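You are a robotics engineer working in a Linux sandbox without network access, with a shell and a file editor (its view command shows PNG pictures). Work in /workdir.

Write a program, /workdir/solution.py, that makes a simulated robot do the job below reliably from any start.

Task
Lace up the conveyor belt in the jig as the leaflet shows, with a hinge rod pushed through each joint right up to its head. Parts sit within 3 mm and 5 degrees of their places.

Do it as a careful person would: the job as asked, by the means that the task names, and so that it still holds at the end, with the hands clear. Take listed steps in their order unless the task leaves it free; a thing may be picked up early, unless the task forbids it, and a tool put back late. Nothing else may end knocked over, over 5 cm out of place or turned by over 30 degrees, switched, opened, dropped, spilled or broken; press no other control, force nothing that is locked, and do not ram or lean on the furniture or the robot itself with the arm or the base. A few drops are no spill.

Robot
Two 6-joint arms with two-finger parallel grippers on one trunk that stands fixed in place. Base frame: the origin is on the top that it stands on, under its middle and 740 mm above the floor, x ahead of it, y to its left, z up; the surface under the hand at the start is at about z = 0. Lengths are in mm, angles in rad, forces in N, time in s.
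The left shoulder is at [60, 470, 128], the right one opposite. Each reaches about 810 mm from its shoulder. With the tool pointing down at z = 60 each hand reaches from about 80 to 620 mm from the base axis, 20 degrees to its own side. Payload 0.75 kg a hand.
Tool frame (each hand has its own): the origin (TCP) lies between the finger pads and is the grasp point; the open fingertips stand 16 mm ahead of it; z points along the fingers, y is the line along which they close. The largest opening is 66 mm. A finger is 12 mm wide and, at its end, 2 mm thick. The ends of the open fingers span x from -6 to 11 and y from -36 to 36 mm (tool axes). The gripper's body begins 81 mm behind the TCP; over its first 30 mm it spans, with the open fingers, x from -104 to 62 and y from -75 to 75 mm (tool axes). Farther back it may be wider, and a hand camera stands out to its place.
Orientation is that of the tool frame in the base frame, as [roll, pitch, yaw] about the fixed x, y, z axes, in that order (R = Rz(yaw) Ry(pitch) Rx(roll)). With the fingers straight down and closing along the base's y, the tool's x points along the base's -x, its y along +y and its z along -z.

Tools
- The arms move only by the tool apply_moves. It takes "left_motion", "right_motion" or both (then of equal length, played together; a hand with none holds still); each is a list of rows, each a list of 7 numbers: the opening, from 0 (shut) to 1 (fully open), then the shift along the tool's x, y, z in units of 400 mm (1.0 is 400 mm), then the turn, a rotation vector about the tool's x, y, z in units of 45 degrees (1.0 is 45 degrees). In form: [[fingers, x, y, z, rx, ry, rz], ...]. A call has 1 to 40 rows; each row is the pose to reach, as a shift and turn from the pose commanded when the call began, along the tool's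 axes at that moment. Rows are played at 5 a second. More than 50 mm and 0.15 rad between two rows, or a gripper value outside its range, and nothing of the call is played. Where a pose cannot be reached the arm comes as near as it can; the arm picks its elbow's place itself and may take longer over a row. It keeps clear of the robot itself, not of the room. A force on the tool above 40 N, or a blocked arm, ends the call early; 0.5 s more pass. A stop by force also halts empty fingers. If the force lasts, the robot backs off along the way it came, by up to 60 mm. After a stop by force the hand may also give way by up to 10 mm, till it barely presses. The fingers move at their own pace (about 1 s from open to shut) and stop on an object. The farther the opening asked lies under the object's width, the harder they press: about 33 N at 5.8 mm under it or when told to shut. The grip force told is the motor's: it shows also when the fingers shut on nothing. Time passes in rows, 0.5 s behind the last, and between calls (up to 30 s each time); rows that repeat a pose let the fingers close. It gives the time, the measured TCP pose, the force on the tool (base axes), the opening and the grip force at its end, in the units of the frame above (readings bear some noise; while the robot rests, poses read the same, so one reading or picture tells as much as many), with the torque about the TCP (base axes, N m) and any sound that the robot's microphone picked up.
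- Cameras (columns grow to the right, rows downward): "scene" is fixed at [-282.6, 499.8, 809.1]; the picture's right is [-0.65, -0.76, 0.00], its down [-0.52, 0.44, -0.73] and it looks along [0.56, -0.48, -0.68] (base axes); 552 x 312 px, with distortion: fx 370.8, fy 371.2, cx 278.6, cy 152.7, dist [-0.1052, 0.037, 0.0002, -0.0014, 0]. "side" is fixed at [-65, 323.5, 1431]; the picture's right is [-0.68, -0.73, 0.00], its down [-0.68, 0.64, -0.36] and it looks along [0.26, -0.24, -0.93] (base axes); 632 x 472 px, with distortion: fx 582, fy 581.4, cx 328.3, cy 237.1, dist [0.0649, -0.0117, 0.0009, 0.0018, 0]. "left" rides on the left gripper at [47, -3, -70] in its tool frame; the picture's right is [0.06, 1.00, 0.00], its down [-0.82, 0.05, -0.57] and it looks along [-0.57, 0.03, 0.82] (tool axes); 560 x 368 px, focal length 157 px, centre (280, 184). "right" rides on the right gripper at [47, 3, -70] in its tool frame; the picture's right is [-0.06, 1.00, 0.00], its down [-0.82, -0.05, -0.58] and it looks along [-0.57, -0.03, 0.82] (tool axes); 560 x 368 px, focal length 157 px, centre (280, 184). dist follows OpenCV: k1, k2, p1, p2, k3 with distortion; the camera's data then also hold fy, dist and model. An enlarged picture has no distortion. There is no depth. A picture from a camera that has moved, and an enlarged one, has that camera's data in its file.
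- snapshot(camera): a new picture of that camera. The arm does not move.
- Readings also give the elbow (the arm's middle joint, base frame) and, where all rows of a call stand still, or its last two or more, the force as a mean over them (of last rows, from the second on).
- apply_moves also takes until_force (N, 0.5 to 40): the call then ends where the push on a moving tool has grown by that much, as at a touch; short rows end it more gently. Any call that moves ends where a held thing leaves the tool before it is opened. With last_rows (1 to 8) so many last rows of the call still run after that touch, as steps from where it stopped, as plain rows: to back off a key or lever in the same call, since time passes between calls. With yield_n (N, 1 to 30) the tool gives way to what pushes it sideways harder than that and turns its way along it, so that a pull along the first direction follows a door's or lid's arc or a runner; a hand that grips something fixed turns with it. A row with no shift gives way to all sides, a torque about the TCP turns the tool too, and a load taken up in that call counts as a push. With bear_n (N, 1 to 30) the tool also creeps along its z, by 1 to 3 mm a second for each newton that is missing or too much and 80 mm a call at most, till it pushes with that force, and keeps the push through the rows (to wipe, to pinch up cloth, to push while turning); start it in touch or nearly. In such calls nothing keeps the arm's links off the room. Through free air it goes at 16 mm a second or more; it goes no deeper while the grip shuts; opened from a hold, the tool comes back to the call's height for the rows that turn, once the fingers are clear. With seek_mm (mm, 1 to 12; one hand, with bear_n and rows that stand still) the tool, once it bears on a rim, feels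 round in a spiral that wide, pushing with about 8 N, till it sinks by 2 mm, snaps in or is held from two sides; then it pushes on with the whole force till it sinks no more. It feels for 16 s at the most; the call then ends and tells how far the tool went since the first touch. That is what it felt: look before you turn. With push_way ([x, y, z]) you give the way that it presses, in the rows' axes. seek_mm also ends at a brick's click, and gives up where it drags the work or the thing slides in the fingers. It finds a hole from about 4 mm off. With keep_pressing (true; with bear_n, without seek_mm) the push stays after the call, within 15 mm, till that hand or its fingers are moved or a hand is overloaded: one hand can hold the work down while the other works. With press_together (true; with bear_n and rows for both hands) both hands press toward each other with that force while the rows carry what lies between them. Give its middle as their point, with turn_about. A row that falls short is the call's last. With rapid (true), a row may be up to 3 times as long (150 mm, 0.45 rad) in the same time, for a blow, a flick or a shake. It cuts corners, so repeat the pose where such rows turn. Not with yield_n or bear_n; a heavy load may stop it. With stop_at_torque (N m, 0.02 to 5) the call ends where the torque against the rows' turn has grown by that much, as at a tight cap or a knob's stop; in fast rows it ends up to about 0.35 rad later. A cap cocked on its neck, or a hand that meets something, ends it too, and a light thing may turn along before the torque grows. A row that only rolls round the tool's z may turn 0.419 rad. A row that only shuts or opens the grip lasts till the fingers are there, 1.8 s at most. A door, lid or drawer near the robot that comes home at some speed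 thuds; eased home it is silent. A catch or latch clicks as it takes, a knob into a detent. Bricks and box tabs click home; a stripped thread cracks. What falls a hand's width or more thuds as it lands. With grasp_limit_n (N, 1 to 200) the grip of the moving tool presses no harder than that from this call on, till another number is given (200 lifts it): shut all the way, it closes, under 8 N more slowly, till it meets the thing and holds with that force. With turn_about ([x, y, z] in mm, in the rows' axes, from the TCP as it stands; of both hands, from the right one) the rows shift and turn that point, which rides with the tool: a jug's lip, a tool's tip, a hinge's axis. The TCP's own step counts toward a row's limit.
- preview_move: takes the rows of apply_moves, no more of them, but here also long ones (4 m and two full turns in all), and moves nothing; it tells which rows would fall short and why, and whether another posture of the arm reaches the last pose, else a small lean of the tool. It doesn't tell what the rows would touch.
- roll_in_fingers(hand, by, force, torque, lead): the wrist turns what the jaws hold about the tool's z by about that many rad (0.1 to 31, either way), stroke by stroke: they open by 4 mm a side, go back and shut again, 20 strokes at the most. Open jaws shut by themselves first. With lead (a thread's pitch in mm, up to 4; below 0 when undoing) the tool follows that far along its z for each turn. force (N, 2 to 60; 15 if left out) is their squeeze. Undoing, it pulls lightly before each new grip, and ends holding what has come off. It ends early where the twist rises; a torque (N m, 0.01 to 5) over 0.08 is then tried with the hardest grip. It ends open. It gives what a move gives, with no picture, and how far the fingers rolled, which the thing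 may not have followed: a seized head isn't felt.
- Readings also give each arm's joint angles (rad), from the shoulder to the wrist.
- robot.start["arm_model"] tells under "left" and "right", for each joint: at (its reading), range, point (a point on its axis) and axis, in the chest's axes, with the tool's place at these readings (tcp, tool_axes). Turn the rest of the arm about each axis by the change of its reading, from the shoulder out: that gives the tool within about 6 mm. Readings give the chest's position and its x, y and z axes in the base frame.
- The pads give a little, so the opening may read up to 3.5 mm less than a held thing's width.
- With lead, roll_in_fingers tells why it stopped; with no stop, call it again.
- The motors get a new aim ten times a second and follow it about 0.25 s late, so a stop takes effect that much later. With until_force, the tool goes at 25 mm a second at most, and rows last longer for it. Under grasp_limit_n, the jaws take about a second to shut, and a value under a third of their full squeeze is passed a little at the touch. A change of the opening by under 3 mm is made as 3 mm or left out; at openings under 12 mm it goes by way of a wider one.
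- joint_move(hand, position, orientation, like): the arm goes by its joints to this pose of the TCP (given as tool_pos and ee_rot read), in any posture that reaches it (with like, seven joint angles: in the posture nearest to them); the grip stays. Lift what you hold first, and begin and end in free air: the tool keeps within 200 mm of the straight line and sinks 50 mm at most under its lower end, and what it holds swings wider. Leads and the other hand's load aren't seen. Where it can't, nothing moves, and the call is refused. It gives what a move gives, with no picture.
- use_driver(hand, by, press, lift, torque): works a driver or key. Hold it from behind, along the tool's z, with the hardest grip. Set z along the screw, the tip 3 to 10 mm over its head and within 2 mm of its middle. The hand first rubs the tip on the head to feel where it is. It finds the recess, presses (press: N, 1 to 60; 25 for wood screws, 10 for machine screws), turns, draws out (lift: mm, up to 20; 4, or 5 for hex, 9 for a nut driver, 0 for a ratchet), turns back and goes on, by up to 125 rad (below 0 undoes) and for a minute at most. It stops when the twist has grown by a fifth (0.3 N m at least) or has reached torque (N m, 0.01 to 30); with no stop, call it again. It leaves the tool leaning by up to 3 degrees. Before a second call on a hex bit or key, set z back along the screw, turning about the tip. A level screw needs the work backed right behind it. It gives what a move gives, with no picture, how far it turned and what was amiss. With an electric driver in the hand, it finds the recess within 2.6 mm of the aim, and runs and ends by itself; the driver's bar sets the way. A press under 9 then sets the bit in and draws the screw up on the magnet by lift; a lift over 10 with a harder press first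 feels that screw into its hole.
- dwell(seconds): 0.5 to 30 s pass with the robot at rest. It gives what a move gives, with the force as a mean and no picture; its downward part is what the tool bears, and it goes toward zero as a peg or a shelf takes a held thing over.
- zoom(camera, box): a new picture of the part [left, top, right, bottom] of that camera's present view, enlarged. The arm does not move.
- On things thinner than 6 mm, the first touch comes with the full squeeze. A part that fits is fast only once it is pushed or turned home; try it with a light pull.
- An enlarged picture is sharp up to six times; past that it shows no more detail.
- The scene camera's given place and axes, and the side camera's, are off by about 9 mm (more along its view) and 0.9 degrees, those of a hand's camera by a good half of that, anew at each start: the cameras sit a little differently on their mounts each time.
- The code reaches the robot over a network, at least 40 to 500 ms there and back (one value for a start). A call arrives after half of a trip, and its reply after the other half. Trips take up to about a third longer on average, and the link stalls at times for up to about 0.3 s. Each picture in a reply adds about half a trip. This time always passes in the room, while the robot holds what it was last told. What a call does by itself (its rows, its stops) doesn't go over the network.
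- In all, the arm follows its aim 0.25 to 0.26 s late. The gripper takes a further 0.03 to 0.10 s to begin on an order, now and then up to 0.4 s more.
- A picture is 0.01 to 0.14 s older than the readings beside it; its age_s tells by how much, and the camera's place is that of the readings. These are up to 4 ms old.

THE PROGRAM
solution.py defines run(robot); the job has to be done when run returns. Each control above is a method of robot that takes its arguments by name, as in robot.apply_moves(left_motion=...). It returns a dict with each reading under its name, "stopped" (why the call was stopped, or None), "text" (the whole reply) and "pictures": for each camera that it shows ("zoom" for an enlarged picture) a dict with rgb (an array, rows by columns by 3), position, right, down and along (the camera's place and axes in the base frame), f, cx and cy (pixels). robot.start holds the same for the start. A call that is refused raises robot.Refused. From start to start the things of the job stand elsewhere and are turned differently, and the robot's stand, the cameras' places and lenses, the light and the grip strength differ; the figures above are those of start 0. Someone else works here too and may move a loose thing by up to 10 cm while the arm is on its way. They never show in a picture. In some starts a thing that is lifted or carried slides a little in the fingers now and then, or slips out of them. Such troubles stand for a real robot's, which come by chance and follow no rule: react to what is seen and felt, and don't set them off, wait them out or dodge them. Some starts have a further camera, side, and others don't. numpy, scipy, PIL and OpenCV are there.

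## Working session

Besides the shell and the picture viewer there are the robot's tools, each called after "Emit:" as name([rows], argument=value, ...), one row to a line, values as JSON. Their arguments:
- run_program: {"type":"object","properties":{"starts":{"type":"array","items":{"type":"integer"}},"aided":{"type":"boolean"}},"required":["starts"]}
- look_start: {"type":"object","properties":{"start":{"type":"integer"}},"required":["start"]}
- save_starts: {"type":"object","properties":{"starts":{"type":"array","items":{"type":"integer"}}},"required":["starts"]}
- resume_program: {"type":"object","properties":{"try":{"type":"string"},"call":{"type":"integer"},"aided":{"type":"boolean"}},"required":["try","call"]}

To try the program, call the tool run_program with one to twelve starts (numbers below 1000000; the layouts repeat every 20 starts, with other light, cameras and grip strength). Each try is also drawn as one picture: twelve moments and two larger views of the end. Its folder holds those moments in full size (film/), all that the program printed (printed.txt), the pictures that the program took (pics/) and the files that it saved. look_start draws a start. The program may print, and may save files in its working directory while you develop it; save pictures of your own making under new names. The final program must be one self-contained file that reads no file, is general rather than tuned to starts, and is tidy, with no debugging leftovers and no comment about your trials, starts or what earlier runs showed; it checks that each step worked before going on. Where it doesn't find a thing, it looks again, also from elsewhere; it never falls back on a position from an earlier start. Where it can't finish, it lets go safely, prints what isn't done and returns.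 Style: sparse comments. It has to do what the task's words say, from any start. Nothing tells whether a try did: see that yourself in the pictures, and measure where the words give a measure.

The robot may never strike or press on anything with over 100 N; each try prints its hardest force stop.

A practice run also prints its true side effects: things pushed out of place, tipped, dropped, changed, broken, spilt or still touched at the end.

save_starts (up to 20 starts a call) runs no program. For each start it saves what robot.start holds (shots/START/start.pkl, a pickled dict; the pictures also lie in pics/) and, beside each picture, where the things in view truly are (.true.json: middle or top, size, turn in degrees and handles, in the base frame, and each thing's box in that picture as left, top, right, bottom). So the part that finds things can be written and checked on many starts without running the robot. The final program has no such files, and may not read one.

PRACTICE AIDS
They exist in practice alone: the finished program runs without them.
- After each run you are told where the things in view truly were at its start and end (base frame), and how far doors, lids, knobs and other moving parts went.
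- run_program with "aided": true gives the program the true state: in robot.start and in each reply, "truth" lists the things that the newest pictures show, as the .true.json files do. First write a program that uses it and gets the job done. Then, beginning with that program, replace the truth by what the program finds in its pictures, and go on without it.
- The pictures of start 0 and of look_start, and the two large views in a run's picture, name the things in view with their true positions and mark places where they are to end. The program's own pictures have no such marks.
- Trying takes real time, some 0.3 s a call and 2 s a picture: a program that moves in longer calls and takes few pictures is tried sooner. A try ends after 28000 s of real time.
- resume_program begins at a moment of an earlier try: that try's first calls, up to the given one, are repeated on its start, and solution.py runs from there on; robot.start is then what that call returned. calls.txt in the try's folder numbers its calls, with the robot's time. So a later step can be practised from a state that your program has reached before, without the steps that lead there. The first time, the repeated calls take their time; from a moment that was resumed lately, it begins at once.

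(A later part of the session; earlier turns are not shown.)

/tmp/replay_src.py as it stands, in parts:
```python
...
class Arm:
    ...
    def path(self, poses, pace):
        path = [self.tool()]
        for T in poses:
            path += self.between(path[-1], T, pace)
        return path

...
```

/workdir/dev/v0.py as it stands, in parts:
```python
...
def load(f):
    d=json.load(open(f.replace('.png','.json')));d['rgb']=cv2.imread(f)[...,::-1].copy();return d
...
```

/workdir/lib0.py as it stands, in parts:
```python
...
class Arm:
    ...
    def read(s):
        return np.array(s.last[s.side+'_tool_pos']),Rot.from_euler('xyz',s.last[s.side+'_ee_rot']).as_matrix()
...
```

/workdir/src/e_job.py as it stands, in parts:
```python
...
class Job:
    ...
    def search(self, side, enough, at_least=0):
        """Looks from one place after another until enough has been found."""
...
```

View /tmp/m.png

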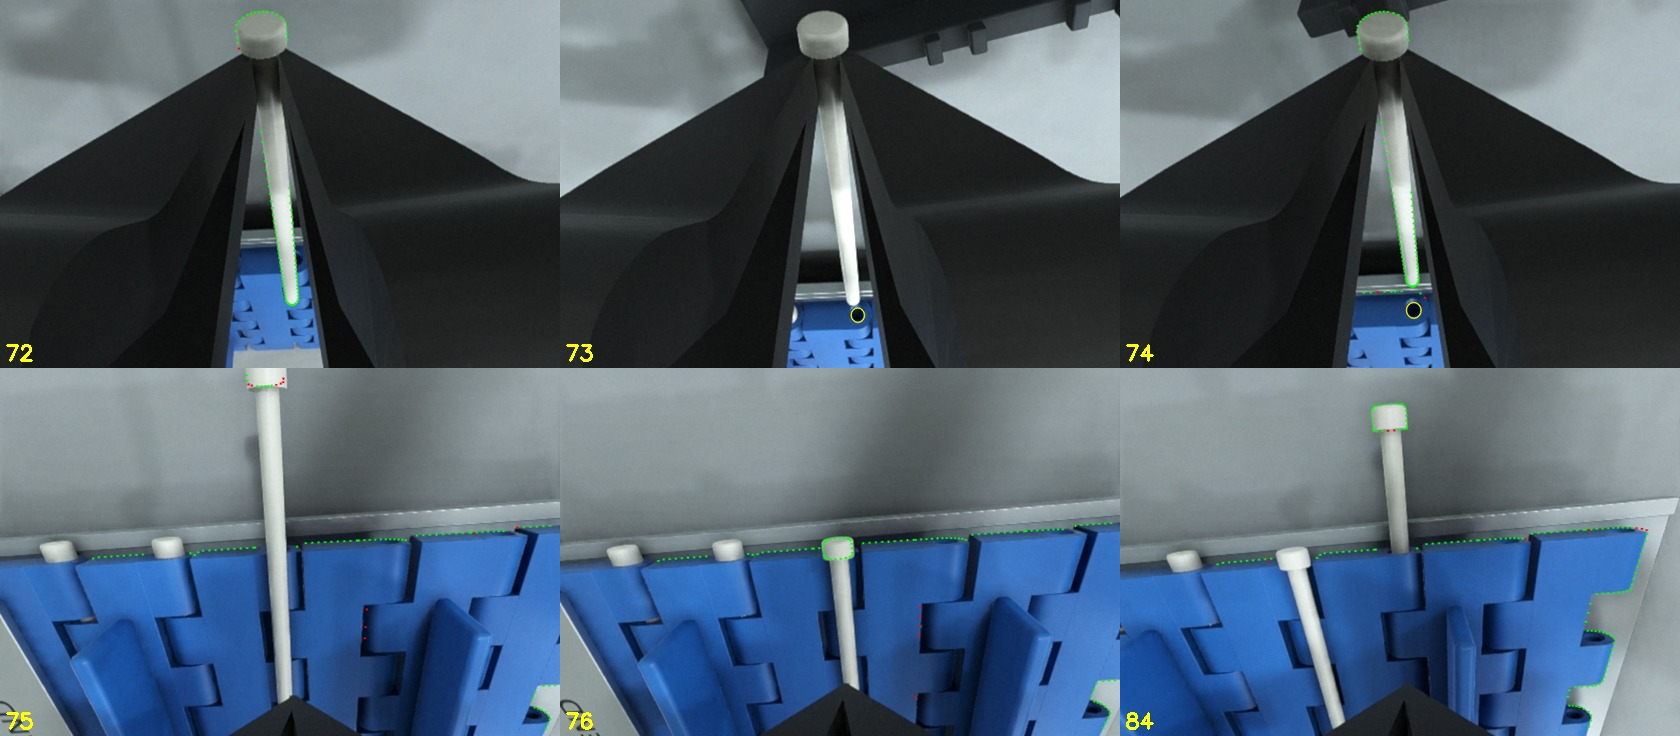

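```bash
cd /workdir && for f in runs/02[0-3]_start*/log.txt; do grep -E "^(aimed|in )" $f | awk -v f=$f '/^aimed/{if(s!="")print s; s=f" "$0; n=0; next} {if($3!=0||$4!=0||$5<$2-5) s=s" | "$2","$3","$4":"$5; else if ($2==8) s=s" first:"$5} END{print s}' ; done > /tmp/ins.txt; grep -c . /tmp/ins.txt; grep '|' /tmp/ins.txt | cut -c6-260; grep -o 'first:.*' /tmp/ins.txt | cut -d: -f2 | cut -d' ' -f1 | sort -n | awk '{a[NR]=$1} END{print a[1],a[2],a[3],a[5],a[int(NR/10)],a[int(NR/2)],a[NR]}'
```

```text
172
020_start11/log.txt aimed [-9.6  0.1 -1.8  0.1  0.2  0.4] first:[ | 100,0,1.5:[99.2
020_start11/log.txt aimed [-8.9 -0.2  0.2  0.2 -0.3 -0.2] first:[ | 100,0,1.5:[98.7
020_start12/log.txt aimed [-8.3  0.8  0.8 -0.  -0.1 -0.2] first:[ | 100,0,1.5:[97.5
020_start12/log.txt aimed [-10.7   0.1   0.3  -0.1  -0.1  -0. ] first:[ | 81,0,1.5:[77.2 | 117,0,1.5:[113.9
020_start14/log.txt aimed [-9.3 -0.4  0.2  0.   0.1  0. ] first:[ | 117,0,1.5:[115.6
020_start17/log.txt aimed [-8.2  0.4 -0.4  0.1  0.2 -0. ] first:[ | 100,0,1.5:[96.6
020_start20/log.txt aimed [-10.2   0.2  -0.6   0.    0.   -0. ] first:[ | 81,0,1.5:[77.6 | 100,0,1.5:[99.3
020_start20/log.txt aimed [-8.4 -0.2  0.1  0.2 -0.  -0.3] first:[ | 117,0,1.5:[114.8
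020_start22/log.txt aimed [-7.4 -0.6 -0.  -0.1  0.1 -0. ] first:[ | 100,0,1.5:[97.7 | 117,0,1.5:[116.
020_start22/log.txt aimed [-10.3  -0.3   0.3  -0.4   0.1   0. ] first:[ | 24,0,1.5:[22.6
020_start4/log.txt aimed [-9.9  0.3 -0.2 -0.1  0.1  0.3] first:[ | 117,0,1.5:[114.
020_start9/log.txt aimed [-8.5  1.5 -1.6 -0.  -0.1  0.1] first:[ | 100,0,1.5:[98.5 | 117,0,1.5:[116.9
020_start9/log.txt aimed [-9.2 -0.4  1.4 -0.1 -0.3 -0.1] first:[ | 62,0,1.5:[61.5 | 81,0,1.5:[78.1 | 100,0,1.5:[99.1
020_start9/log.txt aimed [-9.6 -0.3  0.3 -0.2  0.  -0.1] first:[ | 117,0,1.5:[115.2
020_start9/log.txt aimed [-10.9  -1.1  -0.7   0.    0.1  -0.2] first:[ | 81,0,1.5:[79.4 | 100,0,1.5:[97.3
021_start17/log.txt aimed [-9.1  1.2  1.3  0.  -0.3  0.3] first:8.5 | 81,0,0:75.9 | 81,0,1.5:79.2 | 100,0,0:94.4 | 100,0,1.5:98.1
021_start21/log.txt aimed [-10.1  -0.9   0.3  -0.1   0.1  -0.5] first:8.1 | 81,0,0:62.2 | 81,0,1.5:79.7 | 100,0,0:84.8 | 100,0,1.5:99.0
021_start21/log.txt aimed [-8.1 -0.7 -0.4 -0.2  0.   0.2] first:7.8 | 100,0,0:82.9 | 100,0,1.5:97.5
021_start21/log.txt aimed [-9.9 -0.1  0.7  0.   0.  -0.1] first:7.9 | 81,0,0:64.4 | 81,0,1.5:79.8 | 100,0,0:84.4 | 100,0,1.5:98.6
021_start23/log.txt aimed [-9.3  0.2  0.4 -0.2  0.2  0.1] first:8.2 | 81,0,0:74.2 | 81,0,1.5:79.9 | 100,0,0:94.7 | 100,0,1.5:98.6
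021_start23/log.txt aimed [-9.3  1.7  0.2 -0.  -0.   0.4] | 8,0,0:-3.8 | 8,0,1.5:3.6 | 24,0,0:4.7 | 24,0,1.5:25.6
021_start25/log.txt aimed [-9.5 -0.5 -0.3  0.1  0.  -0.4] first:7.0 | 100,0,0:93.7 | 100,0,1.5:99.9
021_start25/log.txt aimed [-9.5  1.  -0.5 -0.1 -0.2  0.3] first:6.8 | 100,0,0:94.9 | 100,0,1.5:97.9
021_start26/log.txt aimed [-8.2 -0.  -0.1 -0.1  0.1 -0.2] first:6.5 | 100,0,0:93.5 | 100,0,1.5:97.8
021_start26/log.txt aimed [-9.8  0.4 -5.3  0.1  2.7  0.1] | 8,0,0:-8.4 | 8,0,1.5:10.7
021_start27/log.txt aimed [-9.4 -0.2  0.5  0.1 -0.2  0.1] first:8.8 | 43,0,0:20.6 | 43,0,1.5:25.5 | 43,1.5,0:27.9 | 43,-1.5,0:35.5 | 43,0,-1.5:36.4
021_start28/log.txt aimed [-9.2  0.5 -0.4 -0.1  0.1 -0.1] first:7.8 | 100,0,0:83.4 | 100,0,1.5:98.6
021_start28/log.txt aimed [-14.7  -0.3 -31.9  -0.1  13.2  -0.1] first:7.4 | 100,0,0:92.8 | 100,0,1.5:92.1 | 100,1.5,0:93.7 | 100,-1.5,0:94.9 | 100,0,-1.5:95.7 | 117,0,0:107.7 | 117,0,1.5:106.6 | 117,1.5,0:107.7 | 117,-1.5,0:109.2 | 117,0,-1.5:110.1
021_start28/log.txt aimed [-9.8 -4.6 -1.9 -0.6  0.4  0.1] | 8,0,0:-1.6 | 8,0,1.5:7.3 | 43,0,0:37.6 | 43,0,1.5:37.3 | 43,1.5,0:38.6 | 62,0,0:46.2 | 62,0,1.5:47.7 | 62,1.5,0:56.8 | 62,-1.5,0:57.3 | 81,0,0:61.9 | 81,0,1.5:77.2
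021_start28/log.txt aimed [-9.3  1.5  0.6 -0.2  0.   0.4] first:7.2 | 81,0,0:64.7 | 81,0,1.5:79.5
021_start28/log.txt aimed [-9.   0.6 -0.3  0.3  0.3  0.1] first:8.0 | 81,0,0:67.2 | 81,0,1.5:80.1
021_start28/log.txt aimed [-7.9 -0.3  1.2 -0.4 -0.3  0.1] first:7.5 | 100,0,0:86.9 | 100,0,1.5:98.6
021_start30/log.txt aimed [-8.8  0.2  0.3 -0.3 -0.   0.3] first:7.6 | 100,0,0:82.4 | 100,0,1.5:98.2
021_start30/log.txt aimed [-8.5  0.3  1.3 -0.1 -0.2  0.1] first:7.2 | 100,0,0:84.8 | 100,0,1.5:97.0
021_start30/log.txt aimed [-9.3 -1.2  0.7  0.2 -0.2 -0.3] first:8.0 | 81,0,0:67.5 | 81,0,1.5:80.6
022_start23/log.txt aimed [-9.6 -0.8 -0.2 -0.   0.2  0.1] first:8.4 | 81,0,0:72.6 | 81,0,1.5:80.0
022_start23/log.txt aimed [-8.6  1.6  0.5 -0.   0.   0.1] first:6.8 | 62,0,0:42.7 | 62,0,1.5:43.0 | 62,1.5,0:42.6 | 62,-1.5,0:43.7 | 62,0,0:44.4 | 62,0,1.5:45.5 | 62,1.5,0:45.1 | 62,-1.5,0:45.1 | 62,0,-1.5:45.6
022_start23/log.txt aimed [-10.2   1.    0.   -0.   -0.2   0. ] first:8.2 | 81,0,0:64.9 | 81,0,1.5:79.0
022_start24/log.txt aimed [-10.9  -0.5   0.4  -0.3   0.2   0.4] first:7.8 | 81,0,0:67.2 | 81,0,1.5:69.0 | 81,1.5,0:68.7 | 81,-1.5,0:68.1 | 81,0,-1.5:67.3
022_start24/log.txt aimed [-9.   0.9 -0.8 -0.1  0.   0.3] first:8.0 | 43,0,0:22.8 | 43,0,1.5:43.1
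022_start24/log.txt aimed [-8.8  0.7  0.3 -0.   0.2  0.2] first:7.5 | 100,0,0:84.8 | 100,0,1.5:99.1
022_start24/log.txt aimed [-9.7 -0.4  0.4 -0.1 -0.  -0. ] first:8.1 | 62,0,0:48.4 | 62,0,1.5:60.8 | 81,0,0:67.2 | 81,0,1.5:79.2 | 100,0,0:85.0 | 100,0,1.5:97.7
022_start24/log.txt aimed [-8.4 -1.2  0.6 -0.1 -0.1 -0.1] first:7.7 | 81,0,0:68.9 | 81,0,1.5:78.9
022_start29/log.txt aimed [-9.1  0.7  0.6 -0.2  0.  -0. ] first:7.0 | 81,0,0:67.0 | 81,0,1.5:77.7 | 100,0,0:94.6 | 100,0,1.5:99.0
022_start29/log.txt aimed [-8.9 -2.   0.1  0.1 -0.2 -0.4] first:7.6 | 81,0,0:66.0 | 81,0,1.5:67.7 | 81,1.5,0:68.8 | 81,-1.5,0:71.6 | 81,0,-1.5:72.0
022_start29/log.txt aimed [-9.4  1.3  0.8  0.  -0.   0.1] first:7.9 | 100,0,0:85.0 | 100,0,1.5:99.7
022_start29/log.txt aimed [-7.4 -1.3  1.3 -0.1  0.1  0.1] first:7.2 | 62,0,0:48.5 | 62,0,1.5:59.5 | 81,0,0:66.2 | 81,0,1.5:78.6 | 100,0,0:85.4 | 100,0,1.5:98.3
022_start31/log.txt aimed [-9.1 -0.3 -7.3  0.1  2.1  0.1] | 8,0,0:-8.9 | 8,0,1.5:-2.0 | 8,1.5,0:-2.2 | 8,-1.5,0:-1.5 | 8,0,-1.5:12.2
022_start31/log.txt aimed [-10.5  -0.4   0.3   0.2  -0.2  -0.3] first:7.9 | 81,0,0:68.6 | 81,0,1.5:64.5 | 81,1.5,0:75.6 | 81,-1.5,0:75.0 | 81,0,-1.5:72.1
022_start31/log.txt aimed [-9.5 -0.7 -0.1  0.1 -0.1 -0.1] first:7.9 | 81,0,0:72.4 | 81,0,1.5:80.9 | 117,0,0:110.3 | 117,0,1.5:116.4
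022_start31/log.txt aimed [-10.4  -0.1  -0.8   0.3   0.2  -0.1] first:8.3 | 81,0,0:64.0
022_start31/log.txt aimed [-10.1  -2.3  11.7  -0.1  -4.5  -0.6] | 8,0,0:1.9 | 8,0,1.5:2.1 | 8,1.5,0:2.3 | 8,-1.5,0:2.4 | 8,0,-1.5:2.9
022_start31/log.txt aimed [-9.8  1.3  6.7  0.2 -2.9  0.4] | 8,0,0:1.0 | 8,0,1.5:1.2 | 8,1.5,0:1.7 | 8,-1.5,0:8.7 | 81,0,0:61.7 | 81,0,1.5:79.2 | 100,0,0:88.1 | 100,0,1.5:95.2 | 117,0,0:109.8 | 117,0,1.5:110.0 | 117,1.5,0:111.5 | 117,-1.5,0:112.3
022_start31/log.txt aimed [-8.6 -0.1 -1.   0.   0.2 -0.1] first:6.8 | 100,0,0:92.2 | 100,0,1.5:96.6
022_start31/log.txt aimed [-8.2 -0.3 -0.4  0.  -0.  -0. ] first:8.2 | 100,0,0:82.7 | 100,0,1.5:97.7
022_start33/log.txt aimed [-8.9  0.1 -0.4  0.   0.1 -0.2] first:6.7 | 81,0,0:74.7 | 81,0,1.5:77.3 | 100,0,0:94.2 | 100,0,1.5:96.7 | 117,0,0:108.9 | 117,0,1.5:113.6
023_start40/log.txt aimed [-9.  -0.2  0.4  0.3 -0.  -0.2] first:8.2 | 81,0,0:74.9 | 81,0,1.5:80.3 | 100,0,0:93.0 | 100,0,1.5:99.2
023_start40/log.txt aimed [-8.6  1.   0.8 -0.2 -0.2  0.3] first:8.3 | 81,0,0:68.5 | 81,0,1.5:76.2 | 100,0,0:79.9 | 100,0,1.5:81.8 | 100,1.5,0:87.7 | 100,-1.5,0:95.5
023_start41/log.txt aimed [-9.3 -0.1  0.3  0.2  0.4 -0.1] first:8.1 | 100,0,0:90.7 | 100,0,1.5:99.0
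023_start41/log.txt aimed [-9.5 -0.8 -0.6  0.1  0.  -0.2] first:7.6 | 100,0,0:94.7 | 100,0,1.5:98.1
023_start42/log.txt aimed [-8.8  1.1  0.3  0.1 -0.1  0.2] first:8.2 | 100,0,0:89.9 | 100,0,1.5:99.0
023_start42/log.txt aimed [-9.7  0.8 -0.   0.1  0.2  0.1] first:6.4 | 100,0,0:94.1 | 100,0,1.5:97.3
023_start43/log.txt aimed [-8.4  0.3  0.5  0.  -0.2  0.3] first:7.5 | 81,0,0:75.9 | 81,0,1.5:80.1
023_start45/log.txt aimed [-8.5 -0.8  1.4  0.3 -0.3 -0.2] first:6.9 | 100,0,0:91.1 | 100,0,1.5:99.2
023_start45/log.txt aimed [-10.3  -0.5   0.1  -0.2   0.1   0.2] first:8.0 | 62,0,0:55.0 | 62,0,1.5:62.1 | 81,0,0:66.0 | 81,0,1.5:76.3 | 100,0,0:82.9 | 100,0,1.5:99.4
023_start45/log.txt aimed [-9.9  0.3 -5.9 -0.3  2.1  0.1] | 8,0,0:-8.6 | 8,0,1.5:10.6
023_start45/log.txt aimed [-9.2  0.3 -0.2  0.4  0.3  0.3] first:8.3 | 81,0,0:65.9 | 81,0,1.5:79.6
023_start46/log.txt aimed [-9.7  1.4 -1.3  0.   0.4  0.2] first:7.3 | 100,0,0:94.3 | 100,0,1.5:97.5
023_start48/log.txt aimed [-8.5 -0.  -9.4  0.1  3.4 -0.2] | 8,0,0:-7.9 | 8,0,1.5:10.3
023_start48/log.txt aimed [-9.3  1.   0.4 -0.6 -0.1  0.4] first:6.3 | 100,0,0:93.6 | 100,0,1.5:98.6
023_start48/log.txt aimed [-8.8 -1.1 -6.5 -0.   2.5 -0.5] | 8,0,0:-5.7 | 8,0,1.5:9.9
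023_start53/log.txt aimed [-7.9  1.4  1.   0.1 -0.1  0.3] first:7.3 | 62,0,0:51.2 | 62,0,1.5:58.0 | 81,0,0:61.6 | 81,0,1.5:78.5 | 100,0,0:81.2 | 100,0,1.5:91.1 | 100,1.5,0:96.3 | 117,0,0:100.9 | 117,0,1.5:114.5
023_start53/log.txt aimed [-7.7 -0.4  1.1 -0.2 -0.3  0.3] first:7.5 | 100,0,0:94.2 | 100,0,1.5:96.9
023_start55/log.txt aimed [-7.3 -0.1 -1.   0.2  0.4 -0.4] first:6.1 | 62,0,0:42.7 | 62,0,1.5:60.0 | 81,0,0:69.5 | 81,0,1.5:69.6 | 81,1.5,0:74.4 | 81,-1.5,0:76.3 | 100,0,0:81.1 | 100,0,1.5:96.1
023_start55/log.txt aimed [-10.2   1.7   0.2   0.4  -0.1  -1.1] first:9.4 | 62,0,0:55.6 | 62,0,1.5:61.1 | 81,0,0:74.1 | 81,0,1.5:78.2 | 100,0,0:91.9 | 100,0,1.5:99.4
023_start56/log.txt aimed [-9.2  2.1 -1.9 -0.1  0.2  0.2] first:6.7 | 100,0,0:88.5 | 100,0,1.5:98.5
023_start56/log.txt aimed [-8.4 -0.3 -0.1  0.2  0.  -0.1] first:8.0 | 100,0,0:87.6 | 100,0,1.5:98.0
023_start58/log.txt aimed [-10.    0.6  -1.2   0.3   0.    0. ] first:7.8 | 100,0,0:93.5 | 100,0,1.5:98.5
023_start58/log.txt aimed [-8.7  0.1 -9.3  0.2  3.4 -0.1] | 8,0,0:-7.3 | 8,0,1.5:0.4 | 8,1.5,0:0.9 | 8,-1.5,0:11.3
023_start58/log.txt aimed [-8.6  0.4  0.3 -0.1  0.  -0. ] first:7.6 | 81,0,0:71.3 | 81,0,1.5:78.6 | 100,0,0:94.5 | 100,0,1.5:97.8
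[ [ [ [ [ 7.4 9.4
```

```bash
cd /workdir && grep -h -B1 -A1 "^hold" runs/023_start*/log.txt | grep -E "^hold.*w [45]\." | tr -d '[]' | awk '{print $2,$4,$5,$6,$7,$8,$9,$10}' > /tmp/h.txt; python - <<'E'
import numpy as np
a=np.loadtxt('/tmp/h.txt');print(len(a));print(np.percentile(a,[0,1,5,25,50,75,95,99,100],axis=0).round(1))
print(a[abs(a[:,6])>1.2])
E
cat dev/replay.py; cat exp.py; cat e8.py
```

```text
120
[[ 0.8 38.  -1.9 -0.1 -0.3  0.  -0.5 -0.7]
 [ 0.9 39.4 -1.6 -0.1 -0.3  0.  -0.4 -0.6]
 [ 0.9 49.  -1.1 -0.  -0.2  0.  -0.2 -0.5]
 [ 1.  62.8 -0.5  0.   0.  -0.  -0.1 -0.2]
 [ 1.  66.5 -0.1  0.   0.3  0.   0.   0. ]
 [ 1.  69.   0.1  0.1  0.6  0.   0.1  0. ]
 [ 1.  74.   0.4  0.2  1.1  0.   2.4  0.1]
 [ 1.  75.   0.5  0.2  2.   0.   3.3  0.2]
 [ 1.  76.   0.6  0.2  2.2  0.   5.6  0.5]]
[[ 1.   64.   -0.8  -0.    0.3  -0.    2.5  -0.  ]
 [ 1.   60.    0.1  -0.    0.2  -0.    3.1   0.1 ]
 [ 0.91 59.    0.1  -0.    0.1   0.    1.8  -0.1 ]
 [ 1.   42.    0.2   0.   -0.   -0.    3.3  -0.5 ]
 [ 0.99 41.    0.2   0.   -0.1  -0.    2.4  -0.4 ]
 [ 1.   60.   -0.   -0.    0.6   0.    2.8   0.  ]
 [ 0.98 55.   -0.8   0.1   2.1  -0.    5.6  -0.1 ]
 [ 0.97 62.   -0.1   0.2   0.8  -0.    2.   -0.6 ]
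 [ 1.   68.   -1.5  -0.1   2.2  -0.    2.   -0.1 ]
 [ 1.   62.    0.2  -0.   -0.   -0.    3.2  -0.  ]]
"""dev/replay.py RUN : feeds the recorded replies to the present code until the calls differ in kind"""
import sys,pickle,glob,os,numpy as np
src=''.join(open(f).read() for f in sorted(glob.glob('/workdir/src/[a-z]_*.py')))
open('/tmp/replay_src.py','w').write(src)
exec(compile(src,'/tmp/replay_src.py','exec'))
SAVE=len(sys.argv)>2
R,_=pickle.load(open(f'/workdir/runs/{sys.argv[1]}/rec.pkl','rb'))
class End(BaseException): pass
class Fake:
    start=R[0][2]; i=0
    class Refused(Exception): pass
    def __getattr__(s,name):
        def call(**kw):
            j=s.i+1
            if name in('snapshot','zoom'):
                while j<len(R) and R[j][0] not in('snapshot','zoom'): j+=1
            elif j<len(R) and R[j][0] in('snapshot','zoom'): return R[max(k for k in range(j) if 'left_tool_pos' in R[k][2])][2]
            if j>=len(R) or (name in('snapshot','zoom') and R[j][0]!=name): raise End()
            s.i=j; return R[j][2]
        return call
os.makedirs('/tmp/rp',exist_ok=True); os.chdir('/tmp/rp')
try: _run(Tap(Fake()))
except (End,KeyError): pass
print('\n'.join(LINES))
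import sys,glob
s=''.join(open(f).read() for f in sorted(glob.glob('/workdir/src/[a-z]_*.py')))
s+='\n'+open(sys.argv[1]).read()
open('/workdir/solution.py','w').write(s);compile(s,'solution.py','exec')
# drop injection: PLAN = {(what, k): row budget}
import random
_grasp, _play = Arm.grasp, Arm.play
STATE = dict(count={}, budget=None)
def make_plan(robot):
    rnd = random.Random(int(abs(robot.start['left_tool_pos'][0] * 1000 + robot.start['right_tool_pos'][1] * 77)) + SEED)
    return {('blue', rnd.randint(1, 3)): rnd.randint(12, 26), ('blue', rnd.randint(4, 6)): rnd.randint(12, 26), ('white', rnd.randint(1, 2)): rnd.randint(25, 100), ('white', rnd.randint(3, 5)): rnd.randint(25, 100)}
SEED = 0
def grasp(self, thing, T, low, high):
    _grasp(self, thing, T, low, high)
    n = STATE['count'][thing.colour] = STATE['count'].get(thing.colour, 0) + 1
    STATE['budget'] = STATE['plan'].get((thing.colour, n))
def play(self, commands):
    b = STATE['budget']
    if self.held and b is not None:
        if b < len(commands):
            STATE['budget'] = None
            if b: _play(self, commands[:b])
            say('DROP', self.held.kind, desc(self.tool() @ self.hold).round())
            self.note(self.robot.apply_moves(**{self.side + '_motion': [[0.45, 0, 0, 0, 0, 0, 0]] * 2}))
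            self.width, self.opening = 0.0, 30
            if self.dropped(): raise Setback('the part slipped out of the hand')
            say('not dropped'); return _play(self, commands[b:])
        STATE['budget'] = b - len(commands)
    _play(self, commands)
Arm.grasp, Arm.play = grasp, play
_run0 = _run
def _run(robot):
    STATE['plan'] = make_plan(robot); say('PLAN', STATE['plan']); _run0(robot)
```

```bash
cd /workdir && for d in runs/023_start* runs/020_start*; do echo "$(basename $d): $(grep -A2 '^hold' $d/log.txt | tr -d '[]' | awk '/^hold/{a=sqrt($8*$8+$9*$9+$10*$10); t=sqrt($5*$5+$6*$6+$7*$7); w=$12; p=1; next} p&&/^(tip|mouth|hover|seen)/{ if(a>1.7) printf "%s(%s):%.1f/%.1f ", (w<8?"rod":"mod"), $1, a, t; p=0}')"; done; ls shots | head -30; python - <<'E'
import json
d=json.load(open('/workdir/start0/pics/000_scene.true.json')) if __import__('os').path.exists('/workdir/start0/pics/000_scene.true.json') else None
import glob
f=glob.glob('/workdir/shots/18/pics/*scene.true.json');print(f)
if f:
    d=json.load(open(f[0]))
    for t in (d if isinstance(d,list) else d.get('things',d)): print(t)
E
```

```text
023_start40: 
023_start41: rod(tip):2.5/0.9 
023_start42: 
023_start43: 
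023_start45: mod(hover):4.5/1.7 rod(tip):3.1/0.2 mod(hover):4.6/1.7 rod(mouth):1.8/0.1 
023_start46: 
023_start47: mod(hover):5.5/2.3 
023_start48: rod(mouth):3.3/0.2 rod(mouth):2.4/0.2 
023_start53: rod(tip):2.8/0.6 rod(tip):5.6/2.2 rod(tip):2.1/0.8 
023_start55: rod(tip):2.0/2.7 
023_start56: 
023_start58: mod(hover):3.7/2.0 rod(mouth):3.2/0.2 
020_start11: mod(hover):3.4/1.9 
020_start12: mod(hover):7.7/3.7 mod(hover):4.0/1.9 
020_start14: rod(tip):2.1/0.4 mod(hover):9.2/4.8 
020_start17: mod(hover):3.7/1.5 mod(hover):3.1/1.5 mod(hover):2.3/1.4 mod(hover):1.9/1.6 mod(hover):2.1/0.5 
020_start20: 
020_start22: 
020_start4: 
020_start9: mod(hover):4.7/2.2 rod(tip):2.3/0.6 
0
1
10
11
12
13
14
15
16
17
18
19
2
20
21
22
23
24
25
26
27
28
29
3
30
31
32
33
34
35
['/workdir/shots/18/pics/000_scene.true.json']
{'name': 'flight module', 'centre': [243.0, 332.0, 26.0], 'size': [151.0, 54.0, 52.0], 'yaw': 154.0, 'tilt': 0, 'foot_top_z': [0.0, 52.0], 'box': [216, 107, 257, 126]}
{'name': 'hinge rod', 'centre': [187.0, -353.0, 25.0], 'size': [10.0, 10.0, 155.0], 'yaw': 14.0, 'tilt': 90, 'foot_top_z': [19.0, 31.0], 'box': [341, 237, 394, 271]}
{'name': 'flat belt module', 'centre': [139.0, 96.0, 8.0], 'size': [151.0, 54.0, 16.0], 'yaw': -135.0, 'tilt': 0, 'foot_top_z': [0.0, 16.0], 'box': [241, 150, 263, 189]}
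{'name': 'hinge rod', 'centre': [222.0, -344.0, 25.0], 'size': [10.0, 10.0, 155.0], 'yaw': -166.0, 'tilt': 90, 'foot_top_z': [19.0, 31.0], 'box': [347, 228, 399, 261]}
{'name': 'flat belt module', 'centre': [276.0, 156.0, 8.0], 'size': [151.0, 54.0, 16.0], 'yaw': -90.0, 'tilt': 0, 'foot_top_z': [0.0, 16.0], 'box': [257, 125, 287, 156]}
{'name': 'hinge rod', 'centre': [256.0, -335.0, 25.0], 'size': [10.0, 10.0, 155.0], 'yaw': -166.0, 'tilt': 90, 'foot_top_z': [19.0, 31.0], 'box': [353, 219, 404, 251]}
{'name': 'flight module', 'centre': [455.0, 302.0, 26.0], 'size': [151.0, 54.0, 52.0], 'yaw': 15.0, 'tilt': 0, 'foot_top_z': [0.0, 52.0], 'box': [266, 84, 298, 111]}
{'name': 'hinge rod', 'centre': [290.0, -327.0, 25.0], 'size': [10.0, 10.0, 155.0], 'yaw': -166.0, 'tilt': 90, 'foot_top_z': [19.0, 31.0], 'box': [358, 211, 403, 238]}
{'name': 'flat belt module', 'centre': [367.0, 157.0, 8.0], 'size': [151.0, 54.0, 16.0], 'yaw': 73.0, 'tilt': 0, 'foot_top_z': [0.0, 16.0], 'box': [278, 112, 303, 145]}
{'name': 'hinge rod', 'centre': [324.0, -319.0, 25.0], 'size': [10.0, 10.0, 155.0], 'yaw': -166.0, 'tilt': 90, 'foot_top_z': [19.0, 31.0], 'box': [364, 203, 404, 227]}
{'name': 'rod rack', 'centre': [255.0, -336.0, 13.0], 'size': [100.0, 180.0, 26.0], 'yaw': -76.0, 'tilt': 0, 'foot_top_z': [0.0, 26.0], 'box': [346, 204, 404, 273]}
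```

```bash
cd /workdir && ls runs/023_start45 | grep -v '^v0' | head; for s in 45 48 55; do echo == $s; sed -n '/^stretch/,$p' runs/023_start$s/log.txt | grep -v route | cut -c1-150; done; cat runs/023_start45/printed.txt | cut -c1-1500
```

```text
calls.txt
film
film.png
log.txt
pics
printed.txt
rec.pkl
solution.py
v100.jpg
v101.jpg
== 45
stretch [-2.3  1.   0.   0.   0.  -0. ]
  [97] call 366 r flight1:0.72/7/s0.2 flight1*:0.72/7/s0.2 end0:0.78/11/s0.5 flat2:0.92/11/s0.8
head 1.00 n 13 [-1.3  0.5  0. ]
gap 1.2951993099289005 True
push 14 [2.7 0.5 0.2] [-5.7, -8.1, 1.2]
push 6 [-0.1 -0.5  0.4] [-3.1, -5.0, 0.9]
push 3 [0.8 0.  0.1] [-7.1, -8.1, -0.1]
push -5 [ 5.9 -1.6  0.1] [-11.0, -15.3, 2.7]
  [98] call 374 r flight1:0.80/8/s0.2 end0:1.00/12/s0.3 flat2:1.00/10/s0.4 flat3:1.00/8/s0.4
head 1.00 n 12 [-0.3  0.3 -0. ]
gap 0.3316542430495062 True
  [99] call 376 r flat2:0.78/15/s0.3 flight1:0.48/11/s0.6 flight1*:0.81/11/s0.4 flat3:1.00/12/s0.8 end0:1.00/11/s0.8
head 1.00 n 13 [-0.7  0.3 -0. ]
gap 0.66359946469289 True
  [100] call 378 r flat3:0.91/10/s0.2 flat2:0.52/7/s0.2 flat2*:0.53/7/s0.2 flight4:0.90/9/s0.2 flight1:1.00/8/s0.3 flat5:1.00/32/s0.8 end0:1.00/9/s0.2
head 1.00 n 12 [-0.6  0.6  0. ]
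gap 0.609968479437196 False
  [101] call 380 r flight4:1.00/10/s0.4 flat3:1.00/10/s0.2 flat5:0.98/59/s0.4 flat2:1.00/10/s0.5
head 1.00 n 12 [ 0.  -0.1  0. ]
gap -0.042042114120679486 False
  [102] call 382 r flat5:0.98/55/s0.3 flight4:0.80/8/s0.4 flat3:1.00/8/s0.3 flat2:1.00/9/s0.4
head 1.00 n 12 [-0.4  0.7  0. ]
gap 0.3695810178384349 False
== 48
stretch [-1.5  0.5 -0.2 -0.  -0.  -0. ]
  [103] call 382 r flight1:0.97/9/s0.7 end0:0.83/12/s0.8 flat2:0.91/9/s0.5 flat3:0.96/7/s0.8
head 1.00 n 13 [-0.5  0.3  0. ]
gap 0.4859234019482592 True
  [104] call 384 r flat2:0.62/12/s1.3 flat2*:0.68/10/s1.0 flight1:0.58/13/s1.0 flight1*:0.66/11/s0.6 flat3:0.91/10/s0.6 end0:1.00/13/s1.4
head 1.00 n 13 [-1.3  0.7  0. ]
gap 1.3458191355987026 True
push 14 [ 1.5  0.1 -0.4] [-5.4, -5.2, 0.3]
push 6 [-0.8 -0.5 -0.1] [-4.9, -5.9, 0.1]
push 3 [ 0.5 -1.1  0.4] [-5.9, -6.4, 0.0]
push -5 [ 5.5 -3.3  0.2] [-5.3, -9.3, 0.2]
  [105] call 392 r flat2:0.78/10/s0.7 flight1:0.86/11/s1.2 flat3:1.00/10/s0.6 end0:1.00/12/s0.6
head 1.00 n 13 [-0.   0.7 -0. ]
gap 0.04403756600879305 True
  [106] call 394 r flat3:0.91/10/s0.9 flat2:0.89/10/s0.7 flight4:1.00/12/s0.9 flight1:1.00/8/s0.5 flat5:1.00/20/s1.0
head 1.00 n 13 [-0.7  0.2 -0. ]
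gap 0.6834373002216196 True
  [107] call 396 r flight4:1.00/10/s0.2 flat3:0.97/10/s0.2 flat5:0.96/59/s0.6 flat2:1.00/9/s0.5
head 1.00 n 13 [-0.4 -0.1  0. ]
gap 0.4166081564498363 True
  [108] call 398 r flat5:0.99/59/s0.4 flight4:1.00/10/s0.3 flat3:1.00/9/s0.3
head 1.00 n 13 [-1.6 -0.6  0. ]
gap 1.5521749968810887 False
push 15 [ 1.6 -0.   0.7] [-2.4, -5.6, 0.3]
push 7 [ 0.4  0.6 -0.6] [-2.2, -7.2, 0.5]
push 3 [-0.2  0.9  0.5] [-3.4, -4.4, -0.3]
push -5 [ 6.8 -0.3  0.6] [-4.5, -15.1, 6.2]
  [109] call 406 r flat5:0.98/59/s0.4 flight4:1.00/10/s0.4 flat3:0.91/9/s0.4
head 1.00 n 13 [-0.2 -0.3  0. ]
gap 0.24956911998597775 True
== 55
stretch [-0.8  0.2 -0.   0.  -0.  -0. ]
  [100] call 381 r flight1:0.87/9/s0.9 end0:1.00/13/s0.5 flat2:0.91/9/s0.5 flat3:1.00/8/s0.4
head 0.95 n 12 [-0.3  0.1  0. ]
gap 0.3023050058360077 True
  [101] call 383 r flat2:0.90/9/s0.4 flight1:1.00/9/s0.4 flat3:0.92/10/s0.5 end0:0.94/12/s0.5
head 1.00 n 13 [-1.5  0.7  0. ]
gap 1.4682990423605098 False
push 14 [1.7 0.5 0.8] [-5.5, -5.5, -0.6]
push 6 [-0.3  0.2  1.5] [-5.3, -6.4, -1.3]
push 3 [-0.3  0.3  0.8] [-5.2, -7.0, -1.2]
push -5 [ 6.5 -2.9  1.2] [-5.1, -11.0, 0.6]
  [102] call 391 r flat2:0.90/9/s0.4 flight1:1.00/9/s0.2 flat3:0.81/11/s0.9 end0:0.96/12/s0.4 flight4:1.00/8/s0.3
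head 1.00 n 12 [-0.2  1.2 -0. ]
gap 0.18105926149862128 False
  [103] call 393 r flat3:0.57/12/s0.7 flat3*:0.55/11/s0.6 flat2:0.88/9/s0.7 flight4:1.00/11/s1.2 flat5:1.00/21/s1.2 end0:1.00/10/s1.0
head 1.00 n 13 [-0.   2.1  0. ]
gap 0.02828627516655402 False
  [104] call 395 r flight4:0.42/9/s0.3 flight4*:0.42/9/s0.3 flat3:0.46/10/s0.9 flat3*:0.63/11/s0.3 flat5:0.98/56/s0.4
head 1.00 n 12 [-0.5 -0.1  0. ]
gap 0.5073412255170027 True
  [105] call 397 r flat5:0.98/49/s0.3 flight4:0.91/10/s0.9 flat3:1.00/10/s0.3
head 1.00 n 12 [-0.4 -1.9  0. ]
gap 0.3854376678292297 False
Setback: the part is no longer where it was
Setback: the rod lies the other way round
The belt is laced.
```

```bash
cd /workdir && cat > /tmp/sh.py <<'E'
import pickle,sys,re,numpy as np
np.set_printoptions(suppress=True,precision=1)
for s in (40,41,42,43,45,46,47,48,53,55,56,58):
    R,L=pickle.load(open(f'/workdir/runs/023_start{s}/rec.pkl','rb'))
    t=open(f'/workdir/runs/023_start{s}/log.txt').read().split('\n')
    i=[k for k,l in enumerate(t) if l.startswith('stretch')][0]
    c=int(re.search(r'call (\d+)',t[i-1]).group(1))
    print(s,t[i][:14],[ (R[k][0][:5],len(R[k][1].get('left_motion',[])),R[k][2].get('left_tool_pos'),R[k][2].get('left_ft_force')) for k in range(c+1,c+3)])
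E
python /tmp/sh.py
```

```text
40 stretch [ 1.9  [('apply', 11, [224.8, -36.4, 50.4], [-0.1, -1.7, 3.5]), ('apply', 8, [228.7, -32.8, 44.4], [2.8, -11.2, -1.5])]
41 stretch [ 1.   [('apply', 11, [171.2, 15.1, 51.1], [1.1, -0.4, 3.5]), ('apply', 8, [173.5, 15.2, 47.3], [3.5, -9.9, -1.3])]
42 stretch [ 0.6  [('apply', 11, [218.2, 15.6, 49.2], [0.8, -0.8, 3.8]), ('apply', 8, [221.1, 17.5, 48.5], [2.1, -5.6, -1.2])]
43 stretch [ 0.8  [('apply', 11, [122.2, 69.7, 54.0], [-0.1, 1.7, 1.4]), ('apply', 8, [126.2, 70.0, 55.1], [2.5, -6.5, -1.6])]
45 stretch [-2.3  [('apply', 11, [174.6, 20.2, 47.2], [1.1, -0.3, 2.2]), ('apply', 8, [178.8, 20.3, 44.5], [2.8, -7.9, -1.9])]
46 stretch [-1.1  [('apply', 11, [223.4, 67.0, 53.1], [1.3, -1.5, 1.7]), ('apply', 8, [226.8, 68.3, 50.6], [2.4, -7.2, -0.7])]
47 stretch [ 1.9  [('apply', 11, [224.7, 17.4, 47.1], [1.0, -1.8, 3.6]), ('apply', 9, [229.5, 19.6, 45.9], [1.2, -3.7, -1.8])]
48 stretch [-1.5  [('apply', 11, [175.4, -32.6, 48.9], [0.3, -0.3, 2.6]), ('apply', 9, [181.7, -30.5, 45.2], [2.9, -10.2, -0.8])]
53 stretch [ 0.2  [('apply', 11, [226.2, 24.8, 47.7], [0.6, -0.8, 3.0]), ('apply', 8, [229.7, 25.2, 45.8], [2.4, -5.3, -1.1])]
55 stretch [-0.8  [('apply', 11, [160.5, -48.7, 51.1], [0.8, 1.2, 2.0]), ('apply', 9, [163.5, -44.2, 45.4], [2.0, -10.0, -1.4])]
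56 stretch [-0.5  [('apply', 11, [170.7, -43.9, 55.7], [1.1, -2.5, 3.1]), ('apply', 8, [173.3, -40.7, 50.7], [3.4, -13.1, -1.3])]
58 stretch [-0.1  [('apply', 11, [173.3, -37.3, 50.4], [0.9, -0.7, 2.7]), ('apply', 8, [175.8, -37.2, 48.7], [2.4, -7.1, -0.5])]
```

```bash
cd /workdir && for s in 40 41 42 43 45 46 47 48 53 55 56 58; do echo == $s; grep -A1 -E "^REVERSED" runs/023_start$s/log.txt | grep -v '^--' | cut -c1-220; done
```

```text
== 40
REVERSED [ 299. -375.   25.   -0.   -0.   60.]
  [4] call 9 r rod:0.86/68/s0.6 rev:0.93/72 rod*:0.92/72/s0.5 rod:0.93/66/s0.9 rev:0.91/67 rod:1.00/62/s1.7 end*:0.89/22/s1.4 flat*:0.17/6/s0.6 flight*:0.39/13/s2.5 flat*:0.87/25/s0.8 flat*:0.97/27/s0.4
REVERSED [ 384. -252.   25.   -0.   -0. -118.]
  [5] call 11 r rod:1.00/63/s1.1 rod:0.99/66/s0.6 rod:0.90/54/s2.7 rev:1.00/60 rod*:1.00/60/s0.2 flat*:0.05/5/s1.1 flight*:0.12/10/s1.2
REVERSED [ 307. -400.   25.   -0.   -0.   61.]
  [36] call 118 r rod:0.98/85/s0.3 rod:0.91/31/s0.4 rev:0.64/19 rod:0.72/30/s0.3 rod*:0.72/30/s0.3 rev:0.48/17 rod:0.58/26/s1.9 rod*:0.56/25/s1.9 rev:0.69/27 rod*:0.69/28/s0.2
REVERSED [ 381. -263.   25.    0.    0. -119.]
  [51] call 177 l flat3:0.93/71/s0.3 flat2:1.00/15/s0.4 flight1:1.00/13/s0.3 rod:0.68/28/s3.5 rod*:0.70/29/s3.5 rev:0.92/35 rod*:0.92/35/s0.2 flat:1.00/24/s0.6
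== 41
REVERSED [ 278. -341.   25.   -0.   -0.   79.]
  [17] call 46 r rod:0.99/78/s0.6 rod:0.92/30/s1.3 rev:0.51/17 rod:0.83/29/s0.3 rev:0.65/19 rod:0.63/29/s2.0 rod*:0.61/28/s2.0 rev:0.69/29 rod*:0.72/30/s0.2 rod:0.67/35/s0.8 rod*:0.67/35/s1.0 rev:0.76/35 flight1:0.73/8/s
REVERSED [ 306. -191.   25.    0.    0. -101.]
  [18] call 49 r rod:0.98/79/s0.6 rod:0.83/31/s0.6 rev:0.41/15 rod:0.71/22/s0.5 rod*:0.72/22/s1.2 rev:0.40/10 rod:0.55/16/s0.7 rod*:0.43/12/s0.7 rod:0.50/16/s1.4 rod*:0.56/17/s1.4 rev:0.75/27 rod*:0.75/27/s0.1 flight1:0.
== 42
== 43
REVERSED [ 266. -295.   25.   -0.    0.  101.]
  [41] call 131 r rod:0.69/39/s1.1 rod*:0.66/38/s1.2 rev:0.71/40 rod*:0.61/33/s0.6
REVERSED [ 237. -143.   25.    0.   -0.  -79.]
  [51] call 175 l flat3:0.97/79/s0.8 flat2:1.00/17/s0.7 flight1:1.00/12/s0.2 flat:0.90/54/s0.9 rod:0.87/49/s0.3 rev:0.94/52 rod*:0.96/54/s0.1 rod:0.98/44/s1.8 rod:0.90/58/s0.8 rev:0.83/55
== 45
REVERSED [ 312. -504.   25.    0.    0.  110.]
  [34] call 114 r rod:1.00/75/s0.6 rod:0.86/33/s1.0 rev:0.85/30 rod:0.87/49/s1.1 rev:0.84/41 rod:0.80/49/s1.8 rev:0.86/49 rod*:0.84/48/s0.1
REVERSED [ 260. -359.   25.   -0.   -0.  -70.]
  [68] call 234 r rod:0.81/64/s1.3 rev:0.92/75 rod*:0.94/76/s0.7 rod:0.93/25/s0.3 rev:0.58/16 rod:1.00/31/s0.4
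== 46
REVERSED [ 342. -331.   25.    0.    0.  110.]
  [59] call 200 r flat:0.94/245/s2.0 rod:0.82/72/s0.8 rev:0.82/70 rod:0.76/57/s0.3 rev:0.84/64 rod*:0.81/61/s0.3
REVERSED [ 290. -187.   25.   -0.    0.  -70.]
  [66] call 223 r rod:1.00/76/s1.0 rod:0.93/38/s0.9 rev:0.77/31 rod:0.72/23/s0.8 rod*:0.72/23/s0.8 rev:1.00/32 rod*:1.00/32/s0.1 flight4:0.77/7/s1.0 flat5:1.00/11/s0.4
== 47
== 48
== 53
REVERSED [ 179. -297.   25.    0.    0.   75.]
  [18] call 48 r rod:0.95/78/s0.2 rod:1.00/22/s0.4 rod:0.75/27/s0.2 rev:0.66/21 rod:0.56/24/s0.9 rod*:0.75/33/s0.7 rev:0.53/20 rod:0.72/34/s1.1 rod*:0.55/26/s0.8 rev:0.79/33 rod*:0.76/32/s0.3 flight1:1.00/11/s0.3
REVERSED [ 217. -149.   25.    0.    0. -105.]
  [63] call 217 l flight4:0.88/123/s0.7 rod:0.82/58/s1.0 rev:0.99/62 rod*:0.99/62/s0.1 rod:0.96/47/s0.7 rod:0.84/20/s0.5 rev:0.45/15
== 55
REVERSED [ 296. -393.   25.    0.   -0.   55.]
  [80] call 290 r rod:0.95/73/s3.3 rev:0.80/66 rod:0.53/27/s8.6 rod*:0.53/26/s8.6 rev:0.78/41 rod*:0.73/44/s0.6
REVERSED [ 375. -276.   25.   -0.    0. -127.]
  [89] call 330 r rod:0.87/69/s2.5 rev:0.95/81 rod*:0.96/84/s0.9
== 56
== 58
REVERSED [ 301. -404.   25.    0.    0.  104.]
  [8] call 17 l end0:0.86/56/s0.7 flat:0.94/119/s2.6 flat:0.88/34/s1.3 flat:0.85/52/s0.7 flight:0.95/84/s1.6 flight:0.85/30/s0.9 rod:0.86/67/s1.9 rev:0.82/61 rod:0.80/48/s1.1 rev:0.89/49 rod*:0.88/49/s0.1 flat*:0.55/17/s
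REVERSED [ 260. -253.   25.   -0.   -0.  -77.]
  [17] call 46 r rod:1.00/84/s1.5 rod:0.96/47/s0.8 rod:0.89/58/s1.4 rev:0.78/48 rod:0.70/59/s1.0 rod*:0.69/57/s0.9 rev:0.66/52 rod:0.74/27/s1.6 rod*:0.72/28/s1.6 rev:1.00/37 rod*:1.00/37/s0.1 flight1:0.92/11/s1.0
```

```bash
cd /workdir && for d in runs/01[5-9]_start* runs/02[03]_start*; do [ -f $d/log.txt ] && grep -H -B6 "slipped out" $d/log.txt | grep -E "SETBACK|width|^.*hold" | sed 's/runs.//; s/.log.txt//' | cut -c1-140; done; cat > /tmp/sl.py <<'E'
import pickle,glob,numpy as np
for f in sorted(glob.glob('/workdir/runs/0[12][0-9]_start*/calls.txt')):
    pass
print(open('/workdir/runs/023_start45/calls.txt').read()[:1500])
E
python /tmp/sl.py
```

```text
020_start12-left_grip_width: 0.0
020_start12:SETBACK advance (6,) the part slipped out of the hand
020_start9-left_grip_width: 0.0
020_start9:SETBACK advance (7,) the part slipped out of the hand
023_start47-left_grip_width: 0.0
023_start47:SETBACK advance (6,) the part slipped out of the hand
1 0.9 s joint_move
2 1.2 s zoom
3 2.5 s joint_move
4 2.8 s zoom
5 7.9 s apply_moves
6 8.2 s snapshot
7 12.6 s apply_moves
8 12.9 s snapshot
9 18.2 s apply_moves
10 23.1 s apply_moves
11 23.4 s snapshot
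12 28.4 s apply_moves
13 28.6 s snapshot
14 34.1 s apply_moves
15 34.4 s snapshot
16 40.9 s apply_moves
17 46.5 s apply_moves
18 48.1 s apply_moves
19 48.4 s snapshot
20 51.6 s apply_moves
21 54.3 s apply_moves
22 54.6 s snapshot
23 57.3 s apply_moves
24 57.6 s snapshot
25 59.9 s apply_moves
26 61.3 s apply_moves
27 61.6 s snapshot
28 63.5 s apply_moves
29 65.3 s apply_moves
30 65.6 s snapshot
31 71.6 s apply_moves
32 77.2 s apply_moves
33 78.8 s apply_moves
34 79.1 s snapshot
35 81.2 s apply_moves
36 81.5 s snapshot
37 83.5 s apply_moves
38 83.8 s snapshot
39 86.9 s apply_moves
40 88.7 s apply_moves
41 90.5 s apply_moves
42 91.9 s apply_moves
43 93.5 s apply_moves
44 95.8 s apply_moves
45 96.0 s snapshot
46 101.8 s apply_moves
47 106.1 s apply_moves
48 106.3 s snapshot
49 108.8 s apply_moves
50 109.1 s snapshot
51 111.3 s apply_moves
52 112.7 s apply_moves
53 113.0 s snapshot
54 115.3 s apply_moves
55 117.0 s apply_moves
56 122.3 s apply_moves
57 122.5 s snapshot
58 126.3 s apply_moves
59 126.6 s zoom
60 129.8 s apply_moves
61 130.1 s zoom
62 132.3 s apply_moves
63 133.9 s apply_moves
64 135.5 s apply_moves
65 135.8 s zoom
66 137.5 s apply_moves
67 139.3 s apply_moves
68 141.1 s apply_moves
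69 143.1 s apply_moves
70 144.9 s apply_moves
71 146.7 s apply_moves
72 148.7 s apply_m
```

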